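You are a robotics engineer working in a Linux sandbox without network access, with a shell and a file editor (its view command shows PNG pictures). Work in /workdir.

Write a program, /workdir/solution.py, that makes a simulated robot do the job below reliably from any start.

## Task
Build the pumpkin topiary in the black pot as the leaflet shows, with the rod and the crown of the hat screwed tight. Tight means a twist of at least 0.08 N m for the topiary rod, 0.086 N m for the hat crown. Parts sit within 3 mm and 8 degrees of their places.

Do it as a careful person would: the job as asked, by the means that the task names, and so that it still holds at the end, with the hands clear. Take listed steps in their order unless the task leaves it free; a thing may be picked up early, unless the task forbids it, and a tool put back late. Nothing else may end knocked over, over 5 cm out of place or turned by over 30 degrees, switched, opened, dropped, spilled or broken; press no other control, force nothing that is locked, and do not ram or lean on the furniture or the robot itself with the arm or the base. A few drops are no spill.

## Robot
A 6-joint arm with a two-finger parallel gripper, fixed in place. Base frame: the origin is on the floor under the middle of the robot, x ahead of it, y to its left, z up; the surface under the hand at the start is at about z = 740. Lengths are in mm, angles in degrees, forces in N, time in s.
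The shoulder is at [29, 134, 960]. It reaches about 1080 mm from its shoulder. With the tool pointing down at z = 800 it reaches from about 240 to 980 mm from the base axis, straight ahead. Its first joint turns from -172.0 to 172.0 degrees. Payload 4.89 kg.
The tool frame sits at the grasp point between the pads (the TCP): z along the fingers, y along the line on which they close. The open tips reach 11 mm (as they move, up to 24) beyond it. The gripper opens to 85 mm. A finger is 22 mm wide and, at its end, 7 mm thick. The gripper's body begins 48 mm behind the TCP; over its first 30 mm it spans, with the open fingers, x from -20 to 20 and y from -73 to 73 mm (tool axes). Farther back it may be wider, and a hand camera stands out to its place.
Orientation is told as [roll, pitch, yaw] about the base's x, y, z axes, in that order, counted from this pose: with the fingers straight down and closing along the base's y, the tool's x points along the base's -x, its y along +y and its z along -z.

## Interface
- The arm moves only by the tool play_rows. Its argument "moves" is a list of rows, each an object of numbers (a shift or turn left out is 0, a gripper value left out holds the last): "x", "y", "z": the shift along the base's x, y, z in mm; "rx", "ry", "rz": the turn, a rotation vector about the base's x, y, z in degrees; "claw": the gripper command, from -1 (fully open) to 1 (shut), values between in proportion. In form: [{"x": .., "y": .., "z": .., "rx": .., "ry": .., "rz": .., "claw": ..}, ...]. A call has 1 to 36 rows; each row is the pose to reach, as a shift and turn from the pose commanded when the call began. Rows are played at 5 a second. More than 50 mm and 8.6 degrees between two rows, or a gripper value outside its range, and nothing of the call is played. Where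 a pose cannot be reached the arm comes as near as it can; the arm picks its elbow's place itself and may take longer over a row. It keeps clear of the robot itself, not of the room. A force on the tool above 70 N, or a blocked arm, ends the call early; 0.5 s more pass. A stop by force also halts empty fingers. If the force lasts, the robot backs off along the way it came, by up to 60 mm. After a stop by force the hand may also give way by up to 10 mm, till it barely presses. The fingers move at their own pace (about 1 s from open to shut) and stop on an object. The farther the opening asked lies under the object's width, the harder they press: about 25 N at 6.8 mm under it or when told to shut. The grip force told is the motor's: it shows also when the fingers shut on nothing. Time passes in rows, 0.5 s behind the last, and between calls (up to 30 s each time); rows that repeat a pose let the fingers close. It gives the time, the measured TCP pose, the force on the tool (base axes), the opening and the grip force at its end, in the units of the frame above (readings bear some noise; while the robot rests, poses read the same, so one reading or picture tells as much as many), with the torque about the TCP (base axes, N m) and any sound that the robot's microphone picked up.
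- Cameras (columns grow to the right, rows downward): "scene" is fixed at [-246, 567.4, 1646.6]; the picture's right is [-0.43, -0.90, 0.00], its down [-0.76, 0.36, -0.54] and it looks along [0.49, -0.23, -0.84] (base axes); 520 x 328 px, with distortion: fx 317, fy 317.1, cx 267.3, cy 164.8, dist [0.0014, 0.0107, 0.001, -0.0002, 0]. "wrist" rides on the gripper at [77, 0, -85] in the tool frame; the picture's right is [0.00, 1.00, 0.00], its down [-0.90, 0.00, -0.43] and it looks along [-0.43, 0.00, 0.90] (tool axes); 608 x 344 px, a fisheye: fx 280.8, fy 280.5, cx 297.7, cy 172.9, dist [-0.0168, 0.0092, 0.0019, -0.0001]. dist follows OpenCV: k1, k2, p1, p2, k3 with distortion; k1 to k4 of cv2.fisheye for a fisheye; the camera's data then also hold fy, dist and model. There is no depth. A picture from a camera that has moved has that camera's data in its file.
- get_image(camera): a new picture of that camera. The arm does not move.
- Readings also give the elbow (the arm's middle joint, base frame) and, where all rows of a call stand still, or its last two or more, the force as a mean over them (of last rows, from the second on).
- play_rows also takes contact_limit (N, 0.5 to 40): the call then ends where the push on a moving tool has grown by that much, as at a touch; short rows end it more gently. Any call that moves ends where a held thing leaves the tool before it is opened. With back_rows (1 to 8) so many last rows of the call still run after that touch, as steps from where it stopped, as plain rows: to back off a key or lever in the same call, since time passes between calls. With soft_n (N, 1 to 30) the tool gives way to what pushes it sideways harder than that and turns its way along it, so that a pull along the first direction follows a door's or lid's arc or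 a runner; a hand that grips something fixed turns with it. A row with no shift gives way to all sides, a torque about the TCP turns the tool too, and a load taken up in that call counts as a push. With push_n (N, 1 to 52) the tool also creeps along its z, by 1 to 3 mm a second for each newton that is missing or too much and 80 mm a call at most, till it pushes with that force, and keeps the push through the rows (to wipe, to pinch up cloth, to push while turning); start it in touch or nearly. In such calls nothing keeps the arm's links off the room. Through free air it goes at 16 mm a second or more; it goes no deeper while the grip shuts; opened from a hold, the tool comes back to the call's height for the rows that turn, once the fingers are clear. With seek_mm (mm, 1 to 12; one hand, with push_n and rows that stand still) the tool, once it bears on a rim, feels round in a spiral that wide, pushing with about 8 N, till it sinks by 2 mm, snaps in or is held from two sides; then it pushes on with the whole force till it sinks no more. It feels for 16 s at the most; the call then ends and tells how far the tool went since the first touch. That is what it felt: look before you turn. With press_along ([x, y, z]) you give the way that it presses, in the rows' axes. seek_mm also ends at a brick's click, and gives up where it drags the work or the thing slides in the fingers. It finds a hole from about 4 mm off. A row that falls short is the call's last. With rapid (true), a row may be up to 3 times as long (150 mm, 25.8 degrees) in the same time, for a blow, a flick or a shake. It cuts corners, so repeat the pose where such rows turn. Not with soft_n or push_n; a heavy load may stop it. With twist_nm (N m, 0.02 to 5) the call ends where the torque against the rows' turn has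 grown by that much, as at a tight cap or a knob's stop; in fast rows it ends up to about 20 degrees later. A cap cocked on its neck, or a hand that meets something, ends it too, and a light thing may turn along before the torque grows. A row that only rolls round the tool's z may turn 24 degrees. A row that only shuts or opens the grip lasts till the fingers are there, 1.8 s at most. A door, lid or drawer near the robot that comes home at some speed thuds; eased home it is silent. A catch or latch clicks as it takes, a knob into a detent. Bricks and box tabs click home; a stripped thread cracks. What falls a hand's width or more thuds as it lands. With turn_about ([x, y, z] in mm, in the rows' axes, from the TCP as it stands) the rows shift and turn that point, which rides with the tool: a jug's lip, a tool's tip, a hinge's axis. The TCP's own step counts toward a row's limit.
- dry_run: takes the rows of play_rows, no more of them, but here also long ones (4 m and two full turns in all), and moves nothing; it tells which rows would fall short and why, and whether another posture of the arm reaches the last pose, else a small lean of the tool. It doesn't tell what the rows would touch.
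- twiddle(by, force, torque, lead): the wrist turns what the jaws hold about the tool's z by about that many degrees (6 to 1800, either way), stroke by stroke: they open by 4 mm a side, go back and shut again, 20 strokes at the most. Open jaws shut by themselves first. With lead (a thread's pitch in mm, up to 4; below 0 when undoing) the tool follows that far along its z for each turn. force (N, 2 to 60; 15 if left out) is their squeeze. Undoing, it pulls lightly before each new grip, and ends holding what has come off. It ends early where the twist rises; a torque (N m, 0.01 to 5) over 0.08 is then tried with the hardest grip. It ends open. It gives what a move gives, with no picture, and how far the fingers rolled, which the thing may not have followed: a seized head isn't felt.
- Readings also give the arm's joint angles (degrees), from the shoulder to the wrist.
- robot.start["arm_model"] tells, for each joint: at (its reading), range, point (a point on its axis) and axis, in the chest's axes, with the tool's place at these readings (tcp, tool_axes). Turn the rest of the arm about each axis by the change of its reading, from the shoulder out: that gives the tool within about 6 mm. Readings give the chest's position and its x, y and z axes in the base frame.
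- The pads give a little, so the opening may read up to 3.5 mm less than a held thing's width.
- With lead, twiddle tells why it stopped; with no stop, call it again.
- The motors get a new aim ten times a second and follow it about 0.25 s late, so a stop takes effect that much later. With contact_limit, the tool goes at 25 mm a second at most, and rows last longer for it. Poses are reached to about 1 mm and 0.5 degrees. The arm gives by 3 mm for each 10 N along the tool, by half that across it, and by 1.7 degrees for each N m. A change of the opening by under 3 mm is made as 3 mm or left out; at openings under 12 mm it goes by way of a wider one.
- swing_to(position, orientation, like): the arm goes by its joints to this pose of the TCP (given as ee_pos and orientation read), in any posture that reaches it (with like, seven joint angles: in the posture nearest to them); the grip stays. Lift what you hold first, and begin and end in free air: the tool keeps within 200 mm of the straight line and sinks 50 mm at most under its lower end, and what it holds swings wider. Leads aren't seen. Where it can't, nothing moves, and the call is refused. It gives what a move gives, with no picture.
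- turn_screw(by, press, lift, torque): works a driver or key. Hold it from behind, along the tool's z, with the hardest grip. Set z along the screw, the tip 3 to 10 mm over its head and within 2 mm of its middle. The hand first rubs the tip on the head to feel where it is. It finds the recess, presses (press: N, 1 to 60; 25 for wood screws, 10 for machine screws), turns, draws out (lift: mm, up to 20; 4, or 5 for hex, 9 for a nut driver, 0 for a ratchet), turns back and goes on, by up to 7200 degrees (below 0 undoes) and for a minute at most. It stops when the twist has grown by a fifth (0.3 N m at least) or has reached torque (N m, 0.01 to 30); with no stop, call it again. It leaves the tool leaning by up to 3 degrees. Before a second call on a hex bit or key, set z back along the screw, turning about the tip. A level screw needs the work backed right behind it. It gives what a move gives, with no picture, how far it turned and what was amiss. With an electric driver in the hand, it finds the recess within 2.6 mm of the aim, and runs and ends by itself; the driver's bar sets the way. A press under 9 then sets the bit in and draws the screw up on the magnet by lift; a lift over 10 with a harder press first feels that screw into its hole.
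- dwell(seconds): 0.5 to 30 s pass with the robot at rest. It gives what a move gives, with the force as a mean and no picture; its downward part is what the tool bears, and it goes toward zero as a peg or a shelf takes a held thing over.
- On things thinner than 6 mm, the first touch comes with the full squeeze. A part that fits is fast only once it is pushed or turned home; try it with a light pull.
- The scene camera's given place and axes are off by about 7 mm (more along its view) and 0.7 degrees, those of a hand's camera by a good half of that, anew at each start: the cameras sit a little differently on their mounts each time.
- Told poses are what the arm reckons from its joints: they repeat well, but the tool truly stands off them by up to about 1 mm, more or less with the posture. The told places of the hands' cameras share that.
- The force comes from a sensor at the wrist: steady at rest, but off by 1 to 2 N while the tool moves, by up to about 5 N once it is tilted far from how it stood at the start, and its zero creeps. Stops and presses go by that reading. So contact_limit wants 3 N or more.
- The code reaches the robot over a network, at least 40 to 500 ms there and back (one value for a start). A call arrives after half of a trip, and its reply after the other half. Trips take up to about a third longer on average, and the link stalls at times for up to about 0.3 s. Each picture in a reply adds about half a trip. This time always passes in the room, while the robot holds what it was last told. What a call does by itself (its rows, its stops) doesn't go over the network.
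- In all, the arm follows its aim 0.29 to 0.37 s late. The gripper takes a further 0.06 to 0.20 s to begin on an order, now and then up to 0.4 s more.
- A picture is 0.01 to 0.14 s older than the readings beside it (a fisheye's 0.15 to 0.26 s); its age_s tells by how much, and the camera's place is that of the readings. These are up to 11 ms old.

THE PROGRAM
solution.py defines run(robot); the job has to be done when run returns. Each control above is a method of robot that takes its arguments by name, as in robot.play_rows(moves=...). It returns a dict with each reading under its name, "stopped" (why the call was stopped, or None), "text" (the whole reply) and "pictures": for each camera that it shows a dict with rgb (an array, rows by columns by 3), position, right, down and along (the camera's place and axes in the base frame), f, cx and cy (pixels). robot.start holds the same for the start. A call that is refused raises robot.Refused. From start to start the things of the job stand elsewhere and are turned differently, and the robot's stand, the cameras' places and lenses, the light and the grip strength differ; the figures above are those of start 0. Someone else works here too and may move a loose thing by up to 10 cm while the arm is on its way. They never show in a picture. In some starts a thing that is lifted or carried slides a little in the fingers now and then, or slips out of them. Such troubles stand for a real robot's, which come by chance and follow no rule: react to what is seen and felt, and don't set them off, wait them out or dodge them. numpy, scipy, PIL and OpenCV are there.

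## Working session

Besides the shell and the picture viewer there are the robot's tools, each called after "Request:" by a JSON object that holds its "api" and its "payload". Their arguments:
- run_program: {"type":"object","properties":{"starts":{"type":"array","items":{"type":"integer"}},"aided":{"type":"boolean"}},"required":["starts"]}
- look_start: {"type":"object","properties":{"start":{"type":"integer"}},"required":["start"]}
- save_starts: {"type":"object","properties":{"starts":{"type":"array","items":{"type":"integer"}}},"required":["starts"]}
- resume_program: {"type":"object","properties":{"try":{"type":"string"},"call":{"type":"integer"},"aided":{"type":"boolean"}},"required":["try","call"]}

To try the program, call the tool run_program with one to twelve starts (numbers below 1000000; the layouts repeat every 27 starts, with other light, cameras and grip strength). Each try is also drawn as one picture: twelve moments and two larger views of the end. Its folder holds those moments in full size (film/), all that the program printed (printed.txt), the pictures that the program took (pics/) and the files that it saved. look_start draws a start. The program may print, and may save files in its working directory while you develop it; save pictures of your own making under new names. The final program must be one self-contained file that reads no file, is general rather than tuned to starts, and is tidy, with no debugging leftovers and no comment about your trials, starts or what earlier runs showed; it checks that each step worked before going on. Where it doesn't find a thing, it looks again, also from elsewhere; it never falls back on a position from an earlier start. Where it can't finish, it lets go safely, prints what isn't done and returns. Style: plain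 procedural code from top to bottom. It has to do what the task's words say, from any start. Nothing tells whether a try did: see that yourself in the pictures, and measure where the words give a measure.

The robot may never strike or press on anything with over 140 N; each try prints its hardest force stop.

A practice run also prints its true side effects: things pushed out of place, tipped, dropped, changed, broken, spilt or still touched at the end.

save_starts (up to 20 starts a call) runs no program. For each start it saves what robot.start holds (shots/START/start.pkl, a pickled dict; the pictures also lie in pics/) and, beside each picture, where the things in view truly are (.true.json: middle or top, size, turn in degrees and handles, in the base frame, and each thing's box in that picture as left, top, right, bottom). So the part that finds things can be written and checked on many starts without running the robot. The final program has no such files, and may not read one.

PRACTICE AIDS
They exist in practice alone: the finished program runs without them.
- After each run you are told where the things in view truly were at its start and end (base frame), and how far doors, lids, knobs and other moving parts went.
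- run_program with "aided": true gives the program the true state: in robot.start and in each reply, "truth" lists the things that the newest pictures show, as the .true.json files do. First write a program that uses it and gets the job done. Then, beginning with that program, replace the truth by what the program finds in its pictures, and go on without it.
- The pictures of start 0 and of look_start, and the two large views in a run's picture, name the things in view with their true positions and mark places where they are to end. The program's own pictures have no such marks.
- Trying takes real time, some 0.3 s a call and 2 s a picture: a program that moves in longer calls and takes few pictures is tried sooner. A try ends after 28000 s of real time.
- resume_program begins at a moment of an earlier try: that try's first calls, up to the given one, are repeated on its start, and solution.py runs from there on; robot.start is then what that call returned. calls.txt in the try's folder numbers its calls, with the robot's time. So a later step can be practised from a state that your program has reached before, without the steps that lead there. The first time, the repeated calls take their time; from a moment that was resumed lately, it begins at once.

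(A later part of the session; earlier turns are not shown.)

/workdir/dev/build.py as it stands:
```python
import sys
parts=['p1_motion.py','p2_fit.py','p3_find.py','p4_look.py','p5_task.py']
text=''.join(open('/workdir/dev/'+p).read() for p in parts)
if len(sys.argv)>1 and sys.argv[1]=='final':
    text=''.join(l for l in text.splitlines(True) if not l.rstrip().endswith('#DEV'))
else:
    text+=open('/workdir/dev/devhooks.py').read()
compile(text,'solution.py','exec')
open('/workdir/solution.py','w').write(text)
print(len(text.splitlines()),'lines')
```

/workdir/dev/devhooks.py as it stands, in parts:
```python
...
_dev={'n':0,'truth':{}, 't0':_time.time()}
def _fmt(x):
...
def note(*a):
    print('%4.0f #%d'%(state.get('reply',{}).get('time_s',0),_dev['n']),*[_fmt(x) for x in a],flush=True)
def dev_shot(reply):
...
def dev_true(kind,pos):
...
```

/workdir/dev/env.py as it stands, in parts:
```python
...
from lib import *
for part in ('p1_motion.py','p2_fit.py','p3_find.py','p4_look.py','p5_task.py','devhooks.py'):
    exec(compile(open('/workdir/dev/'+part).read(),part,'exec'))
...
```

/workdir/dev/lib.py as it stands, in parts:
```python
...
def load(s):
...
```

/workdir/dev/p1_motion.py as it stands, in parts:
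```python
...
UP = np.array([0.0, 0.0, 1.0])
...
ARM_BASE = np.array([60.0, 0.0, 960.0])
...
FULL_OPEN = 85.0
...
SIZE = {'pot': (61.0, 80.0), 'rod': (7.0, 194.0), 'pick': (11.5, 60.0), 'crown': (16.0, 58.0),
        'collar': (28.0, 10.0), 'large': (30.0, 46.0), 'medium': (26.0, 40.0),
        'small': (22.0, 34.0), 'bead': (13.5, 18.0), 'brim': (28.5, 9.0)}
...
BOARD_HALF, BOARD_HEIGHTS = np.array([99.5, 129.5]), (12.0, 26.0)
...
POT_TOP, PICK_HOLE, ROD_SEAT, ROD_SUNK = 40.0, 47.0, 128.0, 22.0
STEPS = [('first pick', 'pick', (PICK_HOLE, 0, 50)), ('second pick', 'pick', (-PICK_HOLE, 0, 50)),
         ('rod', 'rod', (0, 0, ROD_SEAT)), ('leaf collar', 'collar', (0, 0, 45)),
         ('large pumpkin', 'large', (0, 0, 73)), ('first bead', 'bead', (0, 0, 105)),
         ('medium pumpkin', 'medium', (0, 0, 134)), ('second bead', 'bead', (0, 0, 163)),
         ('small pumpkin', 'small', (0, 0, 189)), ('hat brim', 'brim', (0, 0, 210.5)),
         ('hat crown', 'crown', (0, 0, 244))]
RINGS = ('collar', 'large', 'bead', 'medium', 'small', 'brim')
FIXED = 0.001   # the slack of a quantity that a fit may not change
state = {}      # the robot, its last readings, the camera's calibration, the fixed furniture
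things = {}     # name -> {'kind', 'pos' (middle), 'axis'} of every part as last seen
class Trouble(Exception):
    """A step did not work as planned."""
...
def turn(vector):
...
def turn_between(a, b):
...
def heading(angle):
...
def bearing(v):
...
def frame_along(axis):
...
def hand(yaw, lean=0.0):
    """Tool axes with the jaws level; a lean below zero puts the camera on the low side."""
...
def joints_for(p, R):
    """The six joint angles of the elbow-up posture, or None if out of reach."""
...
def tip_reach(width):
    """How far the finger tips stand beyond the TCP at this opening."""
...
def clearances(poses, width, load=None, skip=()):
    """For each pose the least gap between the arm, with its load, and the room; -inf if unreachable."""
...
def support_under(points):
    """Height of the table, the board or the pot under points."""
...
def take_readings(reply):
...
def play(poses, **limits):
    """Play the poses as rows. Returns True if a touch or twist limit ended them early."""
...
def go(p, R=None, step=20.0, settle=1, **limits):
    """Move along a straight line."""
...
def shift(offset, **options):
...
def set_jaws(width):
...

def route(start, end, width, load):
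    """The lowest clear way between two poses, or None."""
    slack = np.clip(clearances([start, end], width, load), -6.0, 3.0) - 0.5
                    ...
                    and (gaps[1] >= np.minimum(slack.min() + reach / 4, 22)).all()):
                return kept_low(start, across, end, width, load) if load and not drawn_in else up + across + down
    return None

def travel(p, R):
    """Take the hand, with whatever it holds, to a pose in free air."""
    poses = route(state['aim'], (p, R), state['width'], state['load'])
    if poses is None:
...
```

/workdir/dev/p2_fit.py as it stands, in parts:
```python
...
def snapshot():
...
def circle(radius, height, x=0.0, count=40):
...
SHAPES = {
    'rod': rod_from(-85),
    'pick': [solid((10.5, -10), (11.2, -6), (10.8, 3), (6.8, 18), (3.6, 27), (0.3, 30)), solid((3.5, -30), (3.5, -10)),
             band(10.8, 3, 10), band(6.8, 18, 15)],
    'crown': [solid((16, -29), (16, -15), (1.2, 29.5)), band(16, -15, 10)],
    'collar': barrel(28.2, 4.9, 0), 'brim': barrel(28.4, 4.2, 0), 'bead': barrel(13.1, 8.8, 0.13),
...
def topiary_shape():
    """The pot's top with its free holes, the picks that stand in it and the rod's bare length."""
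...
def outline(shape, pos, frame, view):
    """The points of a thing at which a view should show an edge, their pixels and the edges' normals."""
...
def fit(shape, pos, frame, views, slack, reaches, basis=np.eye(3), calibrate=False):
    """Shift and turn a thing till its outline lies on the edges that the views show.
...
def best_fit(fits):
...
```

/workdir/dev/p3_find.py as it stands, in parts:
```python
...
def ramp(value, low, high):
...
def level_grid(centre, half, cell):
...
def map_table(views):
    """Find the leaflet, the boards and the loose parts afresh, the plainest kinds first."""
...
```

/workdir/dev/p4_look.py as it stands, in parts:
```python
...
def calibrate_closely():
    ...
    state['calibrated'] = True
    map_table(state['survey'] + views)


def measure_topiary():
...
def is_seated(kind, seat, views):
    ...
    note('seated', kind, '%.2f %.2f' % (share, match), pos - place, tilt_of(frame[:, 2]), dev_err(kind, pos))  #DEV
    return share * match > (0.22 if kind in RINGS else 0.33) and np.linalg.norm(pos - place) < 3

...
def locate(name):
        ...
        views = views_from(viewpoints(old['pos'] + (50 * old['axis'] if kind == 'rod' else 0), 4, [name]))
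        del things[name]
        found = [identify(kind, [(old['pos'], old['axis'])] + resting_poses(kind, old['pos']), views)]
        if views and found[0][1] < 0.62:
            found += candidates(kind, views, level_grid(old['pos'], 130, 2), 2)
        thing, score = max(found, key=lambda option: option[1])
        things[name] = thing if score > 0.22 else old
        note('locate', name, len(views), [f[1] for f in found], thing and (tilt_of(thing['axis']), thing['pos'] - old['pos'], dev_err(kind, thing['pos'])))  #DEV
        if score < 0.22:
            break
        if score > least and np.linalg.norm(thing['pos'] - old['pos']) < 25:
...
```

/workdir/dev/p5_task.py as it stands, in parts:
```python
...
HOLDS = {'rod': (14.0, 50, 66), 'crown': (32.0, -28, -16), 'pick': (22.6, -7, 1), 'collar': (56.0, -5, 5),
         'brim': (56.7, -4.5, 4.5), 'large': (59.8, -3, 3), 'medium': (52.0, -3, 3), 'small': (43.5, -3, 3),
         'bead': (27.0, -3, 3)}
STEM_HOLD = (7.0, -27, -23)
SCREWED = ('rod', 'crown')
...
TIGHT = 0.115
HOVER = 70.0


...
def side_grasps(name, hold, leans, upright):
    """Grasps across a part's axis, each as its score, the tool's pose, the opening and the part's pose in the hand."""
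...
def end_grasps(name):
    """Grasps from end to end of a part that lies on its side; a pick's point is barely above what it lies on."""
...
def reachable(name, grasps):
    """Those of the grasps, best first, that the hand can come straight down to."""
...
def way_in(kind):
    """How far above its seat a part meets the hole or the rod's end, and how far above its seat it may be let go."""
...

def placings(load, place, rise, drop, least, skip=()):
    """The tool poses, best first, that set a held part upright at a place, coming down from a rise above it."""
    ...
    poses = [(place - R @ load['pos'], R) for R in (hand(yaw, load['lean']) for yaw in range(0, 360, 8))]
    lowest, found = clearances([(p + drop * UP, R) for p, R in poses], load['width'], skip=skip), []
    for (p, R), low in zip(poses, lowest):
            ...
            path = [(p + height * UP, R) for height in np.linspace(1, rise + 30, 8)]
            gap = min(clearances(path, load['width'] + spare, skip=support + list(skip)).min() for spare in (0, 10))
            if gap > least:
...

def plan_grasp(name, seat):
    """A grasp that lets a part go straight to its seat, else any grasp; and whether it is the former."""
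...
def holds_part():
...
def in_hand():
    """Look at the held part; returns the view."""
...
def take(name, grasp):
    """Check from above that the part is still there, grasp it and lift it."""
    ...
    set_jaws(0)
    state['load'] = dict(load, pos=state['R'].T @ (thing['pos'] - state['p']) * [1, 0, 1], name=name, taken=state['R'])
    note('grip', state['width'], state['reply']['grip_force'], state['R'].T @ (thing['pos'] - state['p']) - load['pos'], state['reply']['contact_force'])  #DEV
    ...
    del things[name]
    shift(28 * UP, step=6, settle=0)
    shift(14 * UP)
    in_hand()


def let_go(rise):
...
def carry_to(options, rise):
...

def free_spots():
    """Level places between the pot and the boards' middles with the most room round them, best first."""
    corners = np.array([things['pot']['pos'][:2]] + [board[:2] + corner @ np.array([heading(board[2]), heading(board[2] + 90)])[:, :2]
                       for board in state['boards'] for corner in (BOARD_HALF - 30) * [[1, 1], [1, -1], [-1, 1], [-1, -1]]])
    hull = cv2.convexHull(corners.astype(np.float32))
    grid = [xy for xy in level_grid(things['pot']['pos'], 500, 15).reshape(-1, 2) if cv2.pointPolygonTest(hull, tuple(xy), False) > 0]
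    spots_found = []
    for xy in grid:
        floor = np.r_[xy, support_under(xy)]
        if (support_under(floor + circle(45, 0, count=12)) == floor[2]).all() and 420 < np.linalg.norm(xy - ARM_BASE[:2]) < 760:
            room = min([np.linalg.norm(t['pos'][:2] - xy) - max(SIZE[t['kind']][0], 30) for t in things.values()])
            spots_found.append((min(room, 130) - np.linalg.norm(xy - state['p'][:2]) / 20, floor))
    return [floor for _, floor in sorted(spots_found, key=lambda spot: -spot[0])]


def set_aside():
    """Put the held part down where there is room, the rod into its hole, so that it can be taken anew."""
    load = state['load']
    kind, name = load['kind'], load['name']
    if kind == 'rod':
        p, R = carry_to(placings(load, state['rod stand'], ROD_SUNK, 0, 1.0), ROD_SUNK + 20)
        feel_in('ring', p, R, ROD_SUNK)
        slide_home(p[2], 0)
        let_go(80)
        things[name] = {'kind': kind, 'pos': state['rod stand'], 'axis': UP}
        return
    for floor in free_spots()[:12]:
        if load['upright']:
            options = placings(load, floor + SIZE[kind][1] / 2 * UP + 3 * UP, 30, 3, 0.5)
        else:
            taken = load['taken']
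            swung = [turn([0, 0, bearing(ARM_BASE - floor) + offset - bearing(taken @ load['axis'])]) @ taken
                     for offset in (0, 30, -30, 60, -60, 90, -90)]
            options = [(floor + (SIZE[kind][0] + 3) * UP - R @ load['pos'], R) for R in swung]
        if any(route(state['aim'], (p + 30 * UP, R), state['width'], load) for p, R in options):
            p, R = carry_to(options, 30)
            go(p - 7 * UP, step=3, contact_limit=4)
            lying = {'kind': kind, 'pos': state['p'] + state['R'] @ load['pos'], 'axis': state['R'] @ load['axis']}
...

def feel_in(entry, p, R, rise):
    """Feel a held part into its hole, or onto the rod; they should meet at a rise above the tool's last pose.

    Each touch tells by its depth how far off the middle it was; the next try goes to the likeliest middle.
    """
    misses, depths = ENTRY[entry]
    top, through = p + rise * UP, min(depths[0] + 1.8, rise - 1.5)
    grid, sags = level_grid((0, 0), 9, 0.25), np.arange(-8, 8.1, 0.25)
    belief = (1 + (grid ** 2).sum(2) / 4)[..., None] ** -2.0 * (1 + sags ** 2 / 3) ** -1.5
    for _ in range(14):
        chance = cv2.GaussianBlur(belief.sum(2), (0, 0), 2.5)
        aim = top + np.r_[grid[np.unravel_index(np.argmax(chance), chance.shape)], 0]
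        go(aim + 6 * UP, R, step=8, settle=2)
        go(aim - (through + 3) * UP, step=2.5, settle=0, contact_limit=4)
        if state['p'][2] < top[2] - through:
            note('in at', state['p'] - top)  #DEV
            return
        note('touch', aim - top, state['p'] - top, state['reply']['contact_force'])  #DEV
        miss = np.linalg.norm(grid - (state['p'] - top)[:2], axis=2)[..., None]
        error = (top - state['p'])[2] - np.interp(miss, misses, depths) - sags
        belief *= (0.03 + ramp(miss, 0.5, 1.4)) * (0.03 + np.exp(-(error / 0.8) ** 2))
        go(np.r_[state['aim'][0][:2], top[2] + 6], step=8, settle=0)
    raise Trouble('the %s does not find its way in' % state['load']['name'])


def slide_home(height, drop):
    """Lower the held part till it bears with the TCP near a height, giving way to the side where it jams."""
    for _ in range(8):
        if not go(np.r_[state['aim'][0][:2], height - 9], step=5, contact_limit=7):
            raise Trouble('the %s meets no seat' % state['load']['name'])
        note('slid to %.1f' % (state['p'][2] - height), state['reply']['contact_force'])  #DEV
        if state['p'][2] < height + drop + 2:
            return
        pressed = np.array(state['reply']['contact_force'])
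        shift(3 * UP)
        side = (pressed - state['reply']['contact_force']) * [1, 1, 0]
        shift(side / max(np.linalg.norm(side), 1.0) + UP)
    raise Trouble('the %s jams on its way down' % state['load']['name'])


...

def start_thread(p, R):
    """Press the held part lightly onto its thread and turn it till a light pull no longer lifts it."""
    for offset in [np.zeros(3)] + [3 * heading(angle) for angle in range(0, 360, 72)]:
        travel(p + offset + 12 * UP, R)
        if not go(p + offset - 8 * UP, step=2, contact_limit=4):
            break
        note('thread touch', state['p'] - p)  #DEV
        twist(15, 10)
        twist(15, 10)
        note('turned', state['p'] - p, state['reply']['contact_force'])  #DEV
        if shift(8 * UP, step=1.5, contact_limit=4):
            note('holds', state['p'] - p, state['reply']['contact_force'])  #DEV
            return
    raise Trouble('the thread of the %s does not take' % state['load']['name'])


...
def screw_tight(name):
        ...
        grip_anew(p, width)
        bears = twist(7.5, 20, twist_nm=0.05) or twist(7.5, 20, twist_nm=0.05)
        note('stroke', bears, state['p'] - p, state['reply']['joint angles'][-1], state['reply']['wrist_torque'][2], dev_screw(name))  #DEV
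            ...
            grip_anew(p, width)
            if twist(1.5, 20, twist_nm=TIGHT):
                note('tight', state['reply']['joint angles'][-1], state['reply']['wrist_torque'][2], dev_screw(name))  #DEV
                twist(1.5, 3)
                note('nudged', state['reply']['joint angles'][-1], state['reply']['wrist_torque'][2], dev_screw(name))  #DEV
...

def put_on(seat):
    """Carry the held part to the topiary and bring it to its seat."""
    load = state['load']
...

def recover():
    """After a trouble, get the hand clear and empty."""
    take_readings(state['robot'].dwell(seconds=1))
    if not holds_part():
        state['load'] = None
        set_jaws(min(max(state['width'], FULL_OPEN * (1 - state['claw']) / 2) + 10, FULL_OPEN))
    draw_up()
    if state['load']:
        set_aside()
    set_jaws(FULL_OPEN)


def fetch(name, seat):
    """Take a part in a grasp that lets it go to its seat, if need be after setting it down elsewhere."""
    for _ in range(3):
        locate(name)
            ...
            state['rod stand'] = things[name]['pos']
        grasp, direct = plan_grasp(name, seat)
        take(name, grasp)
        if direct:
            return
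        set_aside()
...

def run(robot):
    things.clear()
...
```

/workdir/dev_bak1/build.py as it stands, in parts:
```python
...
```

```bash
cd /workdir; python3 - <<'EOF'
import json,math
for s in range(27):
    T={}
    L=json.load(open(f'shots/{s}/pics/000_scene.true.json'))+json.load(open(f'shots/{s}/pics/000_wrist.true.json'))
    seen=set();out=[]
    for t in L:
        k=(t['name'],tuple(t['centre']))
        if k in seen: continue
        seen.add(k); out.append(t)
    pot=[t for t in out if t['name']=='topiary pot'][0]; x,y,_=pot['centre']
    rr=[math.hypot(t['centre'][0]-60,t['centre'][1]) for t in out if 'board' not in t['name'] and 'leaflet' not in t['name']]
    print(s,len(out),'pot r%.0f az%.0f'%(math.hypot(x-60,y),math.degrees(math.atan2(y,x-60))),'parts r %.0f-%.0f'%(min(rr),max(rr)),[t['name'].split()[-2 if 'bored' not in t['name'] else 0][:5]+str(t['tilt']) for t in out if 8<t['tilt']<170], 'B',sum('board' in t['name'] for t in out),'L',sum('leaflet' in t['name'] for t in out))
EOF
```

```text
Traceback (most recent call last):
  File "<stdin>", line 4, in <module>
TypeError: unsupported operand type(s) for +: 'dict' and 'dict'
```

```bash
cd /workdir; cat > dev/lay.py <<'EOF'
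import json,math
def layout(s):
    L=[]
    for c in ('scene','wrist'):
        d=json.load(open(f'/workdir/shots/{s}/pics/000_{c}.true.json')); L+=d['things']
    seen=set();out=[]
    for t in L:
        k=(t['name'],tuple(t['centre']))
        if k in seen: continue
        seen.add(k); out.append(t)
    return out
if __name__=='__main__':
  for s in range(27):
    out=layout(s)
    pot=[t for t in out if t['name']=='topiary pot'][0]; x,y,_=pot['centre']
    rr=[math.hypot(t['centre'][0]-60,t['centre'][1]) for t in out if 'board' not in t['name'] and 'leaflet' not in t['name']]
    print(s,len(out),'pot r%.0f az%.0f'%(math.hypot(x-60,y),math.degrees(math.atan2(y,x-60))),'parts r %.0f-%.0f'%(min(rr),max(rr)),*[t['name'].split()[-2 if 'bored' not in t['name'] else 0][:5]+str(t['tilt']) for t in out if 8<t['tilt']<170], 'B',sum('board' in t['name'] for t in out),'L',sum('leaflet' in t['name'] for t in out))
EOF
python3 dev/lay.py
```

```text
0 13 pot r507 az54 parts r 302-724 leaf16 hat20 corn104 corn104 B 1 L 0
1 13 pot r447 az61 parts r 416-804 leaf20 mediu98 corn104 corn104 B 1 L 0
2 14 pot r562 az49 parts r 496-818 leaf18 mediu98 space86 corn104 corn104 B 1 L 1
3 14 pot r459 az19 parts r 371-723 corn104 B 1 L 1
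4 13 pot r606 az56 parts r 463-868 leaf17 mediu19 space41 hat24 corn104 corn104 B 1 L 0
5 13 pot r495 az48 parts r 398-695 corn104 corn104 B 1 L 0
6 14 pot r660 az45 parts r 479-785 leaf23 mediu62 space94 hat13 corn104 B 2 L 0
7 13 pot r482 az54 parts r 320-735 leaf15 corn104 corn104 B 1 L 0
8 14 pot r445 az47 parts r 410-788 mediu98 corn104 B 1 L 1
9 13 pot r574 az38 parts r 533-723 corn104 corn104 B 1 L 0
10 12 pot r703 az58 parts r 567-1008 mediu62 corn104 B 0 L 0
11 13 pot r552 az34 parts r 487-812 leaf20 space42 corn104 B 1 L 0
12 13 pot r601 az65 parts r 418-805 mediu98 corn104 corn104 B 1 L 0
13 13 pot r576 az59 parts r 341-727 large24 hat15 corn104 corn104 B 1 L 0
14 13 pot r469 az49 parts r 390-698 space86 mediu98 corn104 B 1 L 0
15 13 pot r602 az64 parts r 529-869 space86 hat17 B 1 L 0
16 13 pot r573 az51 parts r 448-764 corn104 corn104 B 1 L 0
17 14 pot r435 az61 parts r 404-762 corn104 B 1 L 1
18 13 pot r507 az53 parts r 502-746 leaf15 B 1 L 0
19 13 pot r672 az62 parts r 496-849 leaf22 mediu27 corn104 corn104 B 1 L 0
20 13 pot r542 az47 parts r 419-781 corn104 B 1 L 0
21 14 pot r562 az52 parts r 406-742 space86 corn104 corn104 B 1 L 1
22 13 pot r465 az44 parts r 441-733 leaf23 B 1 L 0
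23 13 pot r637 az38 parts r 498-783 hat26 corn104 corn104 B 1 L 0
24 13 pot r568 az53 parts r 399-775 mediu98 corn104 corn104 B 1 L 0
25 13 pot r430 az49 parts r 348-760 hat14 corn104 corn104 B 1 L 0
26 13 pot r618 az54 parts r 528-767 mediu26 B 1 L 0
```

```bash
cd /workdir/dev; cat > ed.py <<'EOF'
def sub(path, old, new):
    s=open(path).read()
    assert s.count(old)==1,(path,old,s.count(old))
    open(path,'w').write(s.replace(old,new))
def swap(path, name, new):
    """replace a whole top-level function"""
    import re
    s=open(path).read()
    m=re.search(r'^def %s\(.*?(?=^\S|\Z)'%name+'',s[s.index('def %s('%name):],re.S|re.M) if False else None
    i=s.index('def %s('%name)
    j=s.find('\n\n\n',i)
    j=len(s) if j<0 else j+1
    tail=s[j:]
    if not new: tail=tail[2:]
    open(path,'w').write(s[:i]+new+tail)
EOF
python3 - <<'EOF'
from ed import *
sub('p1_motion.py','''def route(start, end, width, load):
    """The lowest clear way between two poses, or None."""''','''def route(start, end, width, load, low=False):
    """A clear way between two poses (up, across and down), or None."""''')
sub('p1_motion.py',"if load and not drawn_in else","if low and not drawn_in else")
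sub('p1_motion.py',"poses = route(state['aim'], (p, R), state['width'], state['load'])","poses = route(state['aim'], (p, R), state['width'], state['load'], low=state['load'] is not None)")

swap('p5_task.py','plan_grasp','''def seatings(load, seat, least):
    """The tool poses, best first, that bring a held part to its seat; for a screwed one with the wrist wound back."""
    place = things['pot']['pos'] + things['pot']['frame'] @ seat
    options = placings(load, place, *way_in(load['kind']), least)
    return [(p, R) for p, R in options if load['kind'] not in SCREWED or joints_for(p, R)[5] < -135]


def direct_grasp(name, seat):
    """The best grasp that lets a part go straight to its seat, or None."""
    thing, seats = things[name], {}
    grasps = side_grasps(name, HOLDS[thing['kind']], [0] if thing['kind'] in SCREWED else range(-64, 65, 4), True)
    for p, R, opening, load in reachable(name, grasps):
        if route(state['aim'], (p + HOVER * UP, R), FULL_OPEN, None):
            with lifted(name):
                if id(load) not in seats:
                    seats[id(load)] = seatings(load, seat, 3.5)
                above = (way_in(thing['kind'])[0] + 20) * UP
                ways = (route((p + LIFT * UP, R), (end + above, axes), load['width'], load) for end, axes in seats[id(load)][:8])
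                if len(list(itertools.islice(filter(None, ways), 2))) == 2:
                    return p, R, opening, load
    return None


def any_grasp(name):
    """A grasp that at least lets a part be set down elsewhere, upright if it can be."""
    kind = things[name]['kind']
    if kind == 'pick':
        choices = [side_grasps(name, hold, range(-120, 121, 8), False) for hold in (HOLDS[kind], STEM_HOLD)]
    else:
        choices = [side_grasps(name, HOLDS[kind], range(-64, 65, 4), True), side_grasps(name, HOLDS[kind], range(-120, 121, 8), False)]
    for p, R, opening, load in itertools.chain(*(reachable(name, grasps) for grasps in choices + [end_grasps(name)])):
        if route(state['aim'], (p + HOVER * UP, R), FULL_OPEN, None):
            return p, R, opening, load
    raise Trouble('the fingers cannot get at the %s' % name)
''')
s=open('p5_task.py').read()
s=s.replace('''            with lifted(name):
                if id(load) not in seats:
                    seats[id(load)] = seatings(load, seat, 3.5)
                above = (way_in(thing['kind'])[0] + 20) * UP
                ways = (route((p + LIFT * UP, R), (end + above, axes), load['width'], load) for end, axes in seats[id(load)][:8])
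                if len(list(itertools.islice(filter(None, ways), 2))) == 2:
                    return p, R, opening, load
''','''            del things[name]
            if id(load) not in seats:
                seats[id(load)] = seatings(load, seat, 3.5)
            ends = [(end + (way_in(thing['kind'])[0] + 20) * UP, axes) for end, axes in seats[id(load)][:6]]
            ways = sum(route((p + LIFT * UP, R), end, load['width'], load) is not None for end in ends)
            things[name] = thing
            if ways > 1:
                return p, R, opening, load
''')
s=s.replace("def placings(load, place, rise, drop, least, skip=()):","def placings(load, place, rise, drop, least):").replace("load['width'], skip=skip), []","load['width']), []").replace("skip=support + list(skip))","skip=support)")
s=s.replace("HOVER = 70.0\n","HOVER, LIFT = 70.0, 42.0\nSLIDES = {'rod': (4.0, 0.8), 'crown': (2.8, 2.0), 'pick': (2.4, 3.0)}    # the least shift and turn in the fingers that a picture tells\n")
s=s.replace('''    shift(28 * UP, step=6, settle=0)
    shift(14 * UP)
    in_hand()
''','''    shift(LIFT * UP, step=7)
''')
open('p5_task.py','w').write(s)
swap('p5_task.py','in_hand','''def has_slid(view):
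    """Whether a view shows that the held part has slid in the fingers; if so, it is held to lie as seen."""
    load, p, R = state['load'], state['p'], state['R']
    pos, frame, shape = p + R @ load['pos'], frame_along(R @ load['axis']), SHAPES[load['kind']]
    fits = [fit(shape, pos, frame, [view], [3, 1, 3, 1, 4, 1], (12, 8, 5, 3, 2), basis=R)]
    if fits[0][2] < 0.5:
        pivot = p + (tip_reach(load['width']) - 8) * R[:, 2]
        for angle, (x, z) in itertools.product((-14, -6, 0, 6, 14), ((0, 0), (6, 0), (-6, 0), (0, 6), (0, -6))):
            swing = turn(angle * R[:, 1])
            seen, turned, share = fit(shape, pivot + swing @ (pos - pivot) + R @ [x, 0, z], swing @ frame, [view],
                                      [3, 1, 3, 1, 4, 1], (8, 5, 3, 2), basis=R)
            fits.append((seen, turned, share - 0.1))
    seen, turned, share = best_fit(fits)
    least_shift, least_turn = SLIDES.get(load['kind'], (4.5, 8.0))
    moved, swung = R.T @ (seen - pos), turn_between(frame, turned) @ R[:, 1]
    note('in hand', load['kind'], '%.2f %.2f' % (fits[0][2], share), moved, '%.1f' % swung, 'lean %.0f w%.1f' % (load['lean'], state['width']), dev_hand(load['kind'], pos, R))  #DEV
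    if share < 0.4 or (np.linalg.norm(moved) < least_shift and abs(swung) < least_turn):
        return False
    load['pos'], load['lean'] = load['pos'] + moved * [1, 0, 1], load['lean'] - swung
    load['axis'] = hand(0, load['lean']).T @ UP
    note('SLID', load['lean'], load['axis'], R.T @ turned[:, 2])  #DEV
    return True
''')
swap('p5_task.py','free_spots','''def free_spots():
    """Level places between the pot and the boards' corners with the most room round them, best first."""
    corners = [np.r_[board[:2], 0] + turn([0, 0, board[2]]) @ np.r_[(BOARD_HALF - 30) * signs, 0]
               for board in state['boards'] for signs in itertools.product((1, -1), repeat=2)]
    hull = cv2.convexHull(np.array(corners + [things['pot']['pos']], np.float32)[:, :2].copy())
    options, chosen = [], []
    for xy in level_grid(things['pot']['pos'], 500, 15).reshape(-1, 2):
        if cv2.pointPolygonTest(hull, tuple(xy), False) > 0 and 400 < np.linalg.norm(xy - ARM_BASE[:2]) < 780:
            floor = np.r_[xy, support_under(xy)]
            room = min(np.linalg.norm(t['pos'][:2] - xy) - max(SIZE[t['kind']][0], 30) for t in things.values())
            if room > 35 and (support_under(floor + circle(42, 0, count=12)) == floor[2]).all():
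                options.append((min(room, 110) - np.linalg.norm(xy - state['p'][:2]) / 15, floor))
    for _, floor in sorted(options, key=lambda option: -option[0]):
        if all(np.linalg.norm(floor - other) > 50 for other in chosen):
            chosen.append(floor)
    return chosen


def layings(load):
    """Tool poses that set a held part down on a free spot: upright if it can stand so, else as it was taken."""
    axes = hand(0, load['lean']) if load['upright'] and load['kind'] != 'pick' else load['taken']
    axis = axes @ load['axis']
    foot = min((points @ frame_along(axis)[2]).min() for points, _ in SHAPES[load['kind']])
    for floor in free_spots()[:8]:
        inward = bearing(ARM_BASE - floor) - bearing(axis if abs(axis[2]) < 0.7 else axes[:, 0])
        for offset in (0, 35, -35, 70, -70, 110, -110, 180):
            R = turn([0, 0, inward + offset]) @ axes
            p = floor + (3 - foot) * UP - R @ load['pos']
            if (clearances([(p, R)], min(load['width'] + 10, FULL_OPEN))[0] > 0.5
                    and route(state['aim'], (p + 30 * UP, R), state['width'], load)):
                yield p, R
''')
swap('p5_task.py','set_aside','''def set_aside():
    """Put the held part down where it can be taken well, the rod upright into its hole in the board."""
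    load = state['load']
    kind, name = load['kind'], load['name']
    if kind == 'rod' and load['upright']:
        p, R = carry_to(placings(load, state['rod stand'], ROD_SUNK, 0, 1.0), ROD_SUNK + 20)
        slide_home(p[2] + feel_in('ring', p, R, ROD_SUNK), 0)
    else:
        options = []
        for p, R in itertools.islice(layings(load), 30):
            things[name] = {'kind': kind, 'pos': p + R @ load['pos'] - 3 * UP, 'axis': R @ load['axis']}
            good = direct_grasp(name, SEATS[name])
            del things[name]
            options.insert(0 if good else len(options), (p, R))
            if good:
                break
        p, R = carry_to(options, 30)
        go(p - 12 * UP, step=3, contact_limit=4)
    lying = {'kind': kind, 'pos': state['p'] + state['R'] @ load['pos'], 'axis': state['R'] @ load['axis']}
    let_go(60)
    things[name] = lying
''')
sub('p1_motion.py',"RINGS = (","SEATS = {name: np.array(seat, float) for name, _, seat in STEPS}\nRINGS = (")
swap('p5_task.py','feel_in','''def feel_in(entry, p, R, rise):
    """Feel a held part into its hole, or onto the rod; they should meet at a rise above the tool's last pose.

    Each touch tells by its depth how far off the middle it was; the next try goes to the likeliest middle.
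    Returns how much lower than thought the part hangs in the fingers.
    """
    misses, depths = ENTRY[entry]
    top, through, early = p + rise * UP, min(depths[0] + 1.8, rise - 1.5), 0.0
    grid, sags = level_grid((0, 0), 9, 0.25), np.arange(-10, 10.1, 0.25)
    belief = (1 + (grid ** 2).sum(2) / 4)[..., None] ** -2.0 * (1 + sags ** 2 / 3) ** -1.5
    for _ in range(16):
        chance = cv2.GaussianBlur(belief.sum(2), (0, 0), 2.5)
        aim = top + np.r_[grid[np.unravel_index(np.argmax(chance), chance.shape)], early]
        go(aim + 7 * UP, R, step=8, settle=2)
        go(aim - (through + 3) * UP, step=2.5, settle=0, contact_limit=4)
        depth = top[2] - state['p'][2]
        if depth + early > through:
            note('in at', state['p'] - top)  #DEV
            return early
        note('touch', aim - top, state['p'] - top, state['reply']['contact_force'])  #DEV
        miss = np.linalg.norm(grid - (state['p'] - top)[:2], axis=2)[..., None]
        error = depth - np.interp(miss, misses, depths) - sags
        belief *= (0.03 + ramp(miss, 0.5, 1.4)) * (0.03 + np.exp(-(error / 0.8) ** 2))
        early = max(early, -depth)
        go(np.r_[state['aim'][0][:2], top[2] + early + 7], step=8, settle=0)
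    raise Trouble('the %s does not find its way in' % state['load']['name'])
''')
swap('p5_task.py','slide_home','''def slide_home(height, drop):
    """Lower the held part till it bears with the TCP near a height, giving way to the side where it jams."""
    for tries in range(8):
        if not go(np.r_[state['aim'][0][:2], height - 12], step=5, contact_limit=7):
            raise Trouble('the %s meets no seat' % state['load']['name'])
        note('slid to %.1f' % (state['p'][2] - height), state['reply']['contact_force'])  #DEV
        if state['p'][2] < height + drop + 2 + tries:
            return
        pressed = np.array(state['reply']['contact_force'])
        shift(3 * UP)
        side = (pressed - state['reply']['contact_force']) * [1, 1, 0]
        shift(side / max(np.linalg.norm(side), 1.0) + UP)
    raise Trouble('the %s jams on its way down' % state['load']['name'])
''')
swap('p5_task.py','twist','''def twist(centre, step, rows, **limits):
    """Turn the hand clockwise about a centre, pressing enough to keep the pot still. True if a limit ended it."""
    p, R = state['aim']
    swings = [turn([0, 0, -step * max(0, row)]) for row in range(-1, rows + 1)]
    return play([(centre + swing @ (p - centre), swing @ R) for swing in swings], push_n=6, **limits)
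''')
swap('p5_task.py','start_thread','''def start_thread(p, R):
    """Press the held part lightly onto its thread and turn it till a light pull no longer lifts it."""
    for offset in [np.zeros(3)] + [3 * heading(angle) for angle in range(0, 360, 72)]:
        travel(p + offset + 14 * UP, R)
        if not go(p + offset - 14 * UP, step=2, contact_limit=4):
            break
        note('thread touch', state['p'] - p)  #DEV
        for _ in range(2):
            twist(things['pot']['pos'] + offset, 7.5, 20)
        note('turned', state['p'] - p, state['reply']['contact_force'])  #DEV
        if shift(8 * UP, step=1.5, contact_limit=4):
            note('holds', state['p'] - p, state['reply']['contact_force'])  #DEV
            return
    raise Trouble('the thread of the %s does not take' % state['load']['name'])
''')
s=open('p5_task.py').read()
s=s.replace("twist(7.5, 20, twist_nm=0.05) or twist(7.5, 20, twist_nm=0.05)","twist(p, 7.5, 20, twist_nm=0.05) or twist(p, 7.5, 20, twist_nm=0.05)").replace("twist(1.5, 20,","twist(p, 1.5, 20,").replace("twist(1.5, 3)","twist(p, 1.5, 3)")
open('p5_task.py','w').write(s)
swap('p5_task.py','put_on','''def put_on(seat, check_pot):
    """Carry the held part to the topiary and bring it to its seat."""
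    load, pot = state['load'], things['pot']
    kind, name = load['kind'], load['name']
    rise, drop = way_in(kind)
    p, R = carry_to(seatings(load, seat, 1.0), rise + 20)
    view = snapshot()
    if check_pot and len(outline(topiary_shape(), pot['pos'], pot['frame'], view)[0]) > 40:
        pos, _, share = fit(topiary_shape(), pot['pos'], pot['frame'], [view], [2, 2, FIXED, FIXED, FIXED, 2], (6, 4, 2))
        note('over pot %.2f' % share, pos - pot['pos'], joints_for(p, R))  #DEV
        if share < 0.2 or np.linalg.norm(pos - pot['pos']) > 4:
            raise Trouble('the pot is not where it was')
    if has_slid(view):
        p, R = carry_to(seatings(load, seat, 1.0), rise + 20)
    if kind in SCREWED:
        start_thread(p + rise * UP, R)
        state['load'] = None
        things[name] = {'kind': kind, 'pos': pot['pos'] + seat, 'axis': UP, 'seat': seat}
    else:
        slide_home(p[2] + feel_in('pick' if kind == 'pick' else 'ring', p, R, rise), drop)
        let_go(rise + 30)
''')
swap('p5_task.py','recover','''def recover():
    """After a trouble, get the hand clear and empty."""
    take_readings(state['robot'].dwell(seconds=1))
    if not holds_part():
        state['load'] = None
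        set_jaws(min(max(state['width'], FULL_OPEN * (1 - state['claw']) / 2) + 10, FULL_OPEN))
    draw_up()
    if state['load'] and state['load'].pop('fresh', False):
        set_aside()
    elif state['load']:
        go(np.r_[state['p'][:2], state['table']], step=5, contact_limit=4)
        let_go(60)
        draw_up()
    set_jaws(FULL_OPEN)
''')
sub('p5_task.py',"name=name, taken=state['R'])","name=name, taken=state['R'], fresh=True)")
sub('p5_task.py','''        grasp, direct = plan_grasp(name, seat)
        take(name, grasp)
        if direct:
''','''        grasp = direct_grasp(name, seat)
        take(name, grasp or any_grasp(name))
        if grasp:
''')
sub('p5_task.py',"        put_on(seat)\n","        put_on(SEATS[name], check_pot=not afresh)\n")
sub('p5_task.py','''        else:
            recover()
            print(''','''        else:
            give_up()
            print(''')
sub('p5_task.py','''def run(robot):''','''def give_up():
    """Put down what is held and get the hand clear, as far as that can be done."""
    for _ in range(3):
        try:
            return recover()
        except (Trouble, state['robot'].Refused) as trouble:
            print('While letting go:', trouble)


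def run(robot):''')
sub('p4_look.py',"(0.22 if kind in RINGS else 0.33)","(0.22 if kind in RINGS and kind != 'collar' else 0.33)")
sub('p4_look.py','''    map_table(state['survey'] + views)
''','''    map_table(state['survey'] + views)
    dev_dump()  #DEV
''')
open('devhooks.py','a').write('''
def dev_hand(kind,pos,R):
    t=dev_true(kind,pos)
    return '' if t is None else 'true'+_fmt(R.T@(t['centre']-pos))+'t%d'%t['tilt']
def dev_dump():
    import pickle
    pickle.dump((things,{k:state[k] for k in ('boards','leaflet','table')}),open('world.pkl','wb'))
''')
EOF
cd ..; python3 dev/build.py; sed -n '/^def has_slid/,/^def take/p' dev/p5_task.py | head -5; python3 -c "
import sys; sys.path.insert(0,'dev')
from env import *
R=hand(0,20); a=R.T@UP; print(a, turn([0,5,0])@a, hand(0,15).T@UP)"
```

```text
1564 lines
def has_slid(view):
    """Whether a view shows that the held part has slid in the fingers; if so, it is held to lie as seen."""
    load, p, R = state['load'], state['p'], state['R']
    pos, frame, shape = p + R @ load['pos'], frame_along(R @ load['axis']), SHAPES[load['kind']]
    fits = [fit(shape, pos, frame, [view], [3, 1, 3, 1, 4, 1], (12, 8, 5, 3, 2), basis=R)]
[ 0.34  0.   -0.94] [ 0.26  0.   -0.97] [ 0.26  0.   -0.97]
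```

```bash
cd /workdir; python3 - <<'EOF'
import sys; sys.path.insert(0,'dev')
from ed import *
sub('dev/devhooks.py',"""    print('%4.0f #%d'%(state.get('reply',{}).get('time_s',0),_dev['n']),*[_fmt(x) for x in a],flush=True)""",
"""    s=' '.join(['%4.0f #%d'%(state.get('reply',{}).get('time_s',0),_dev['n'])]+[_fmt(x) for x in a])
    if 'robot' in state: open('log.txt','a').write(s+'\\n')
    if a[0] in ('TROUBLE','SLID') or 'robot' not in state: print(s[:90],flush=True)""")
EOF
python3 dev/build.py
```

```text
1566 lines
```

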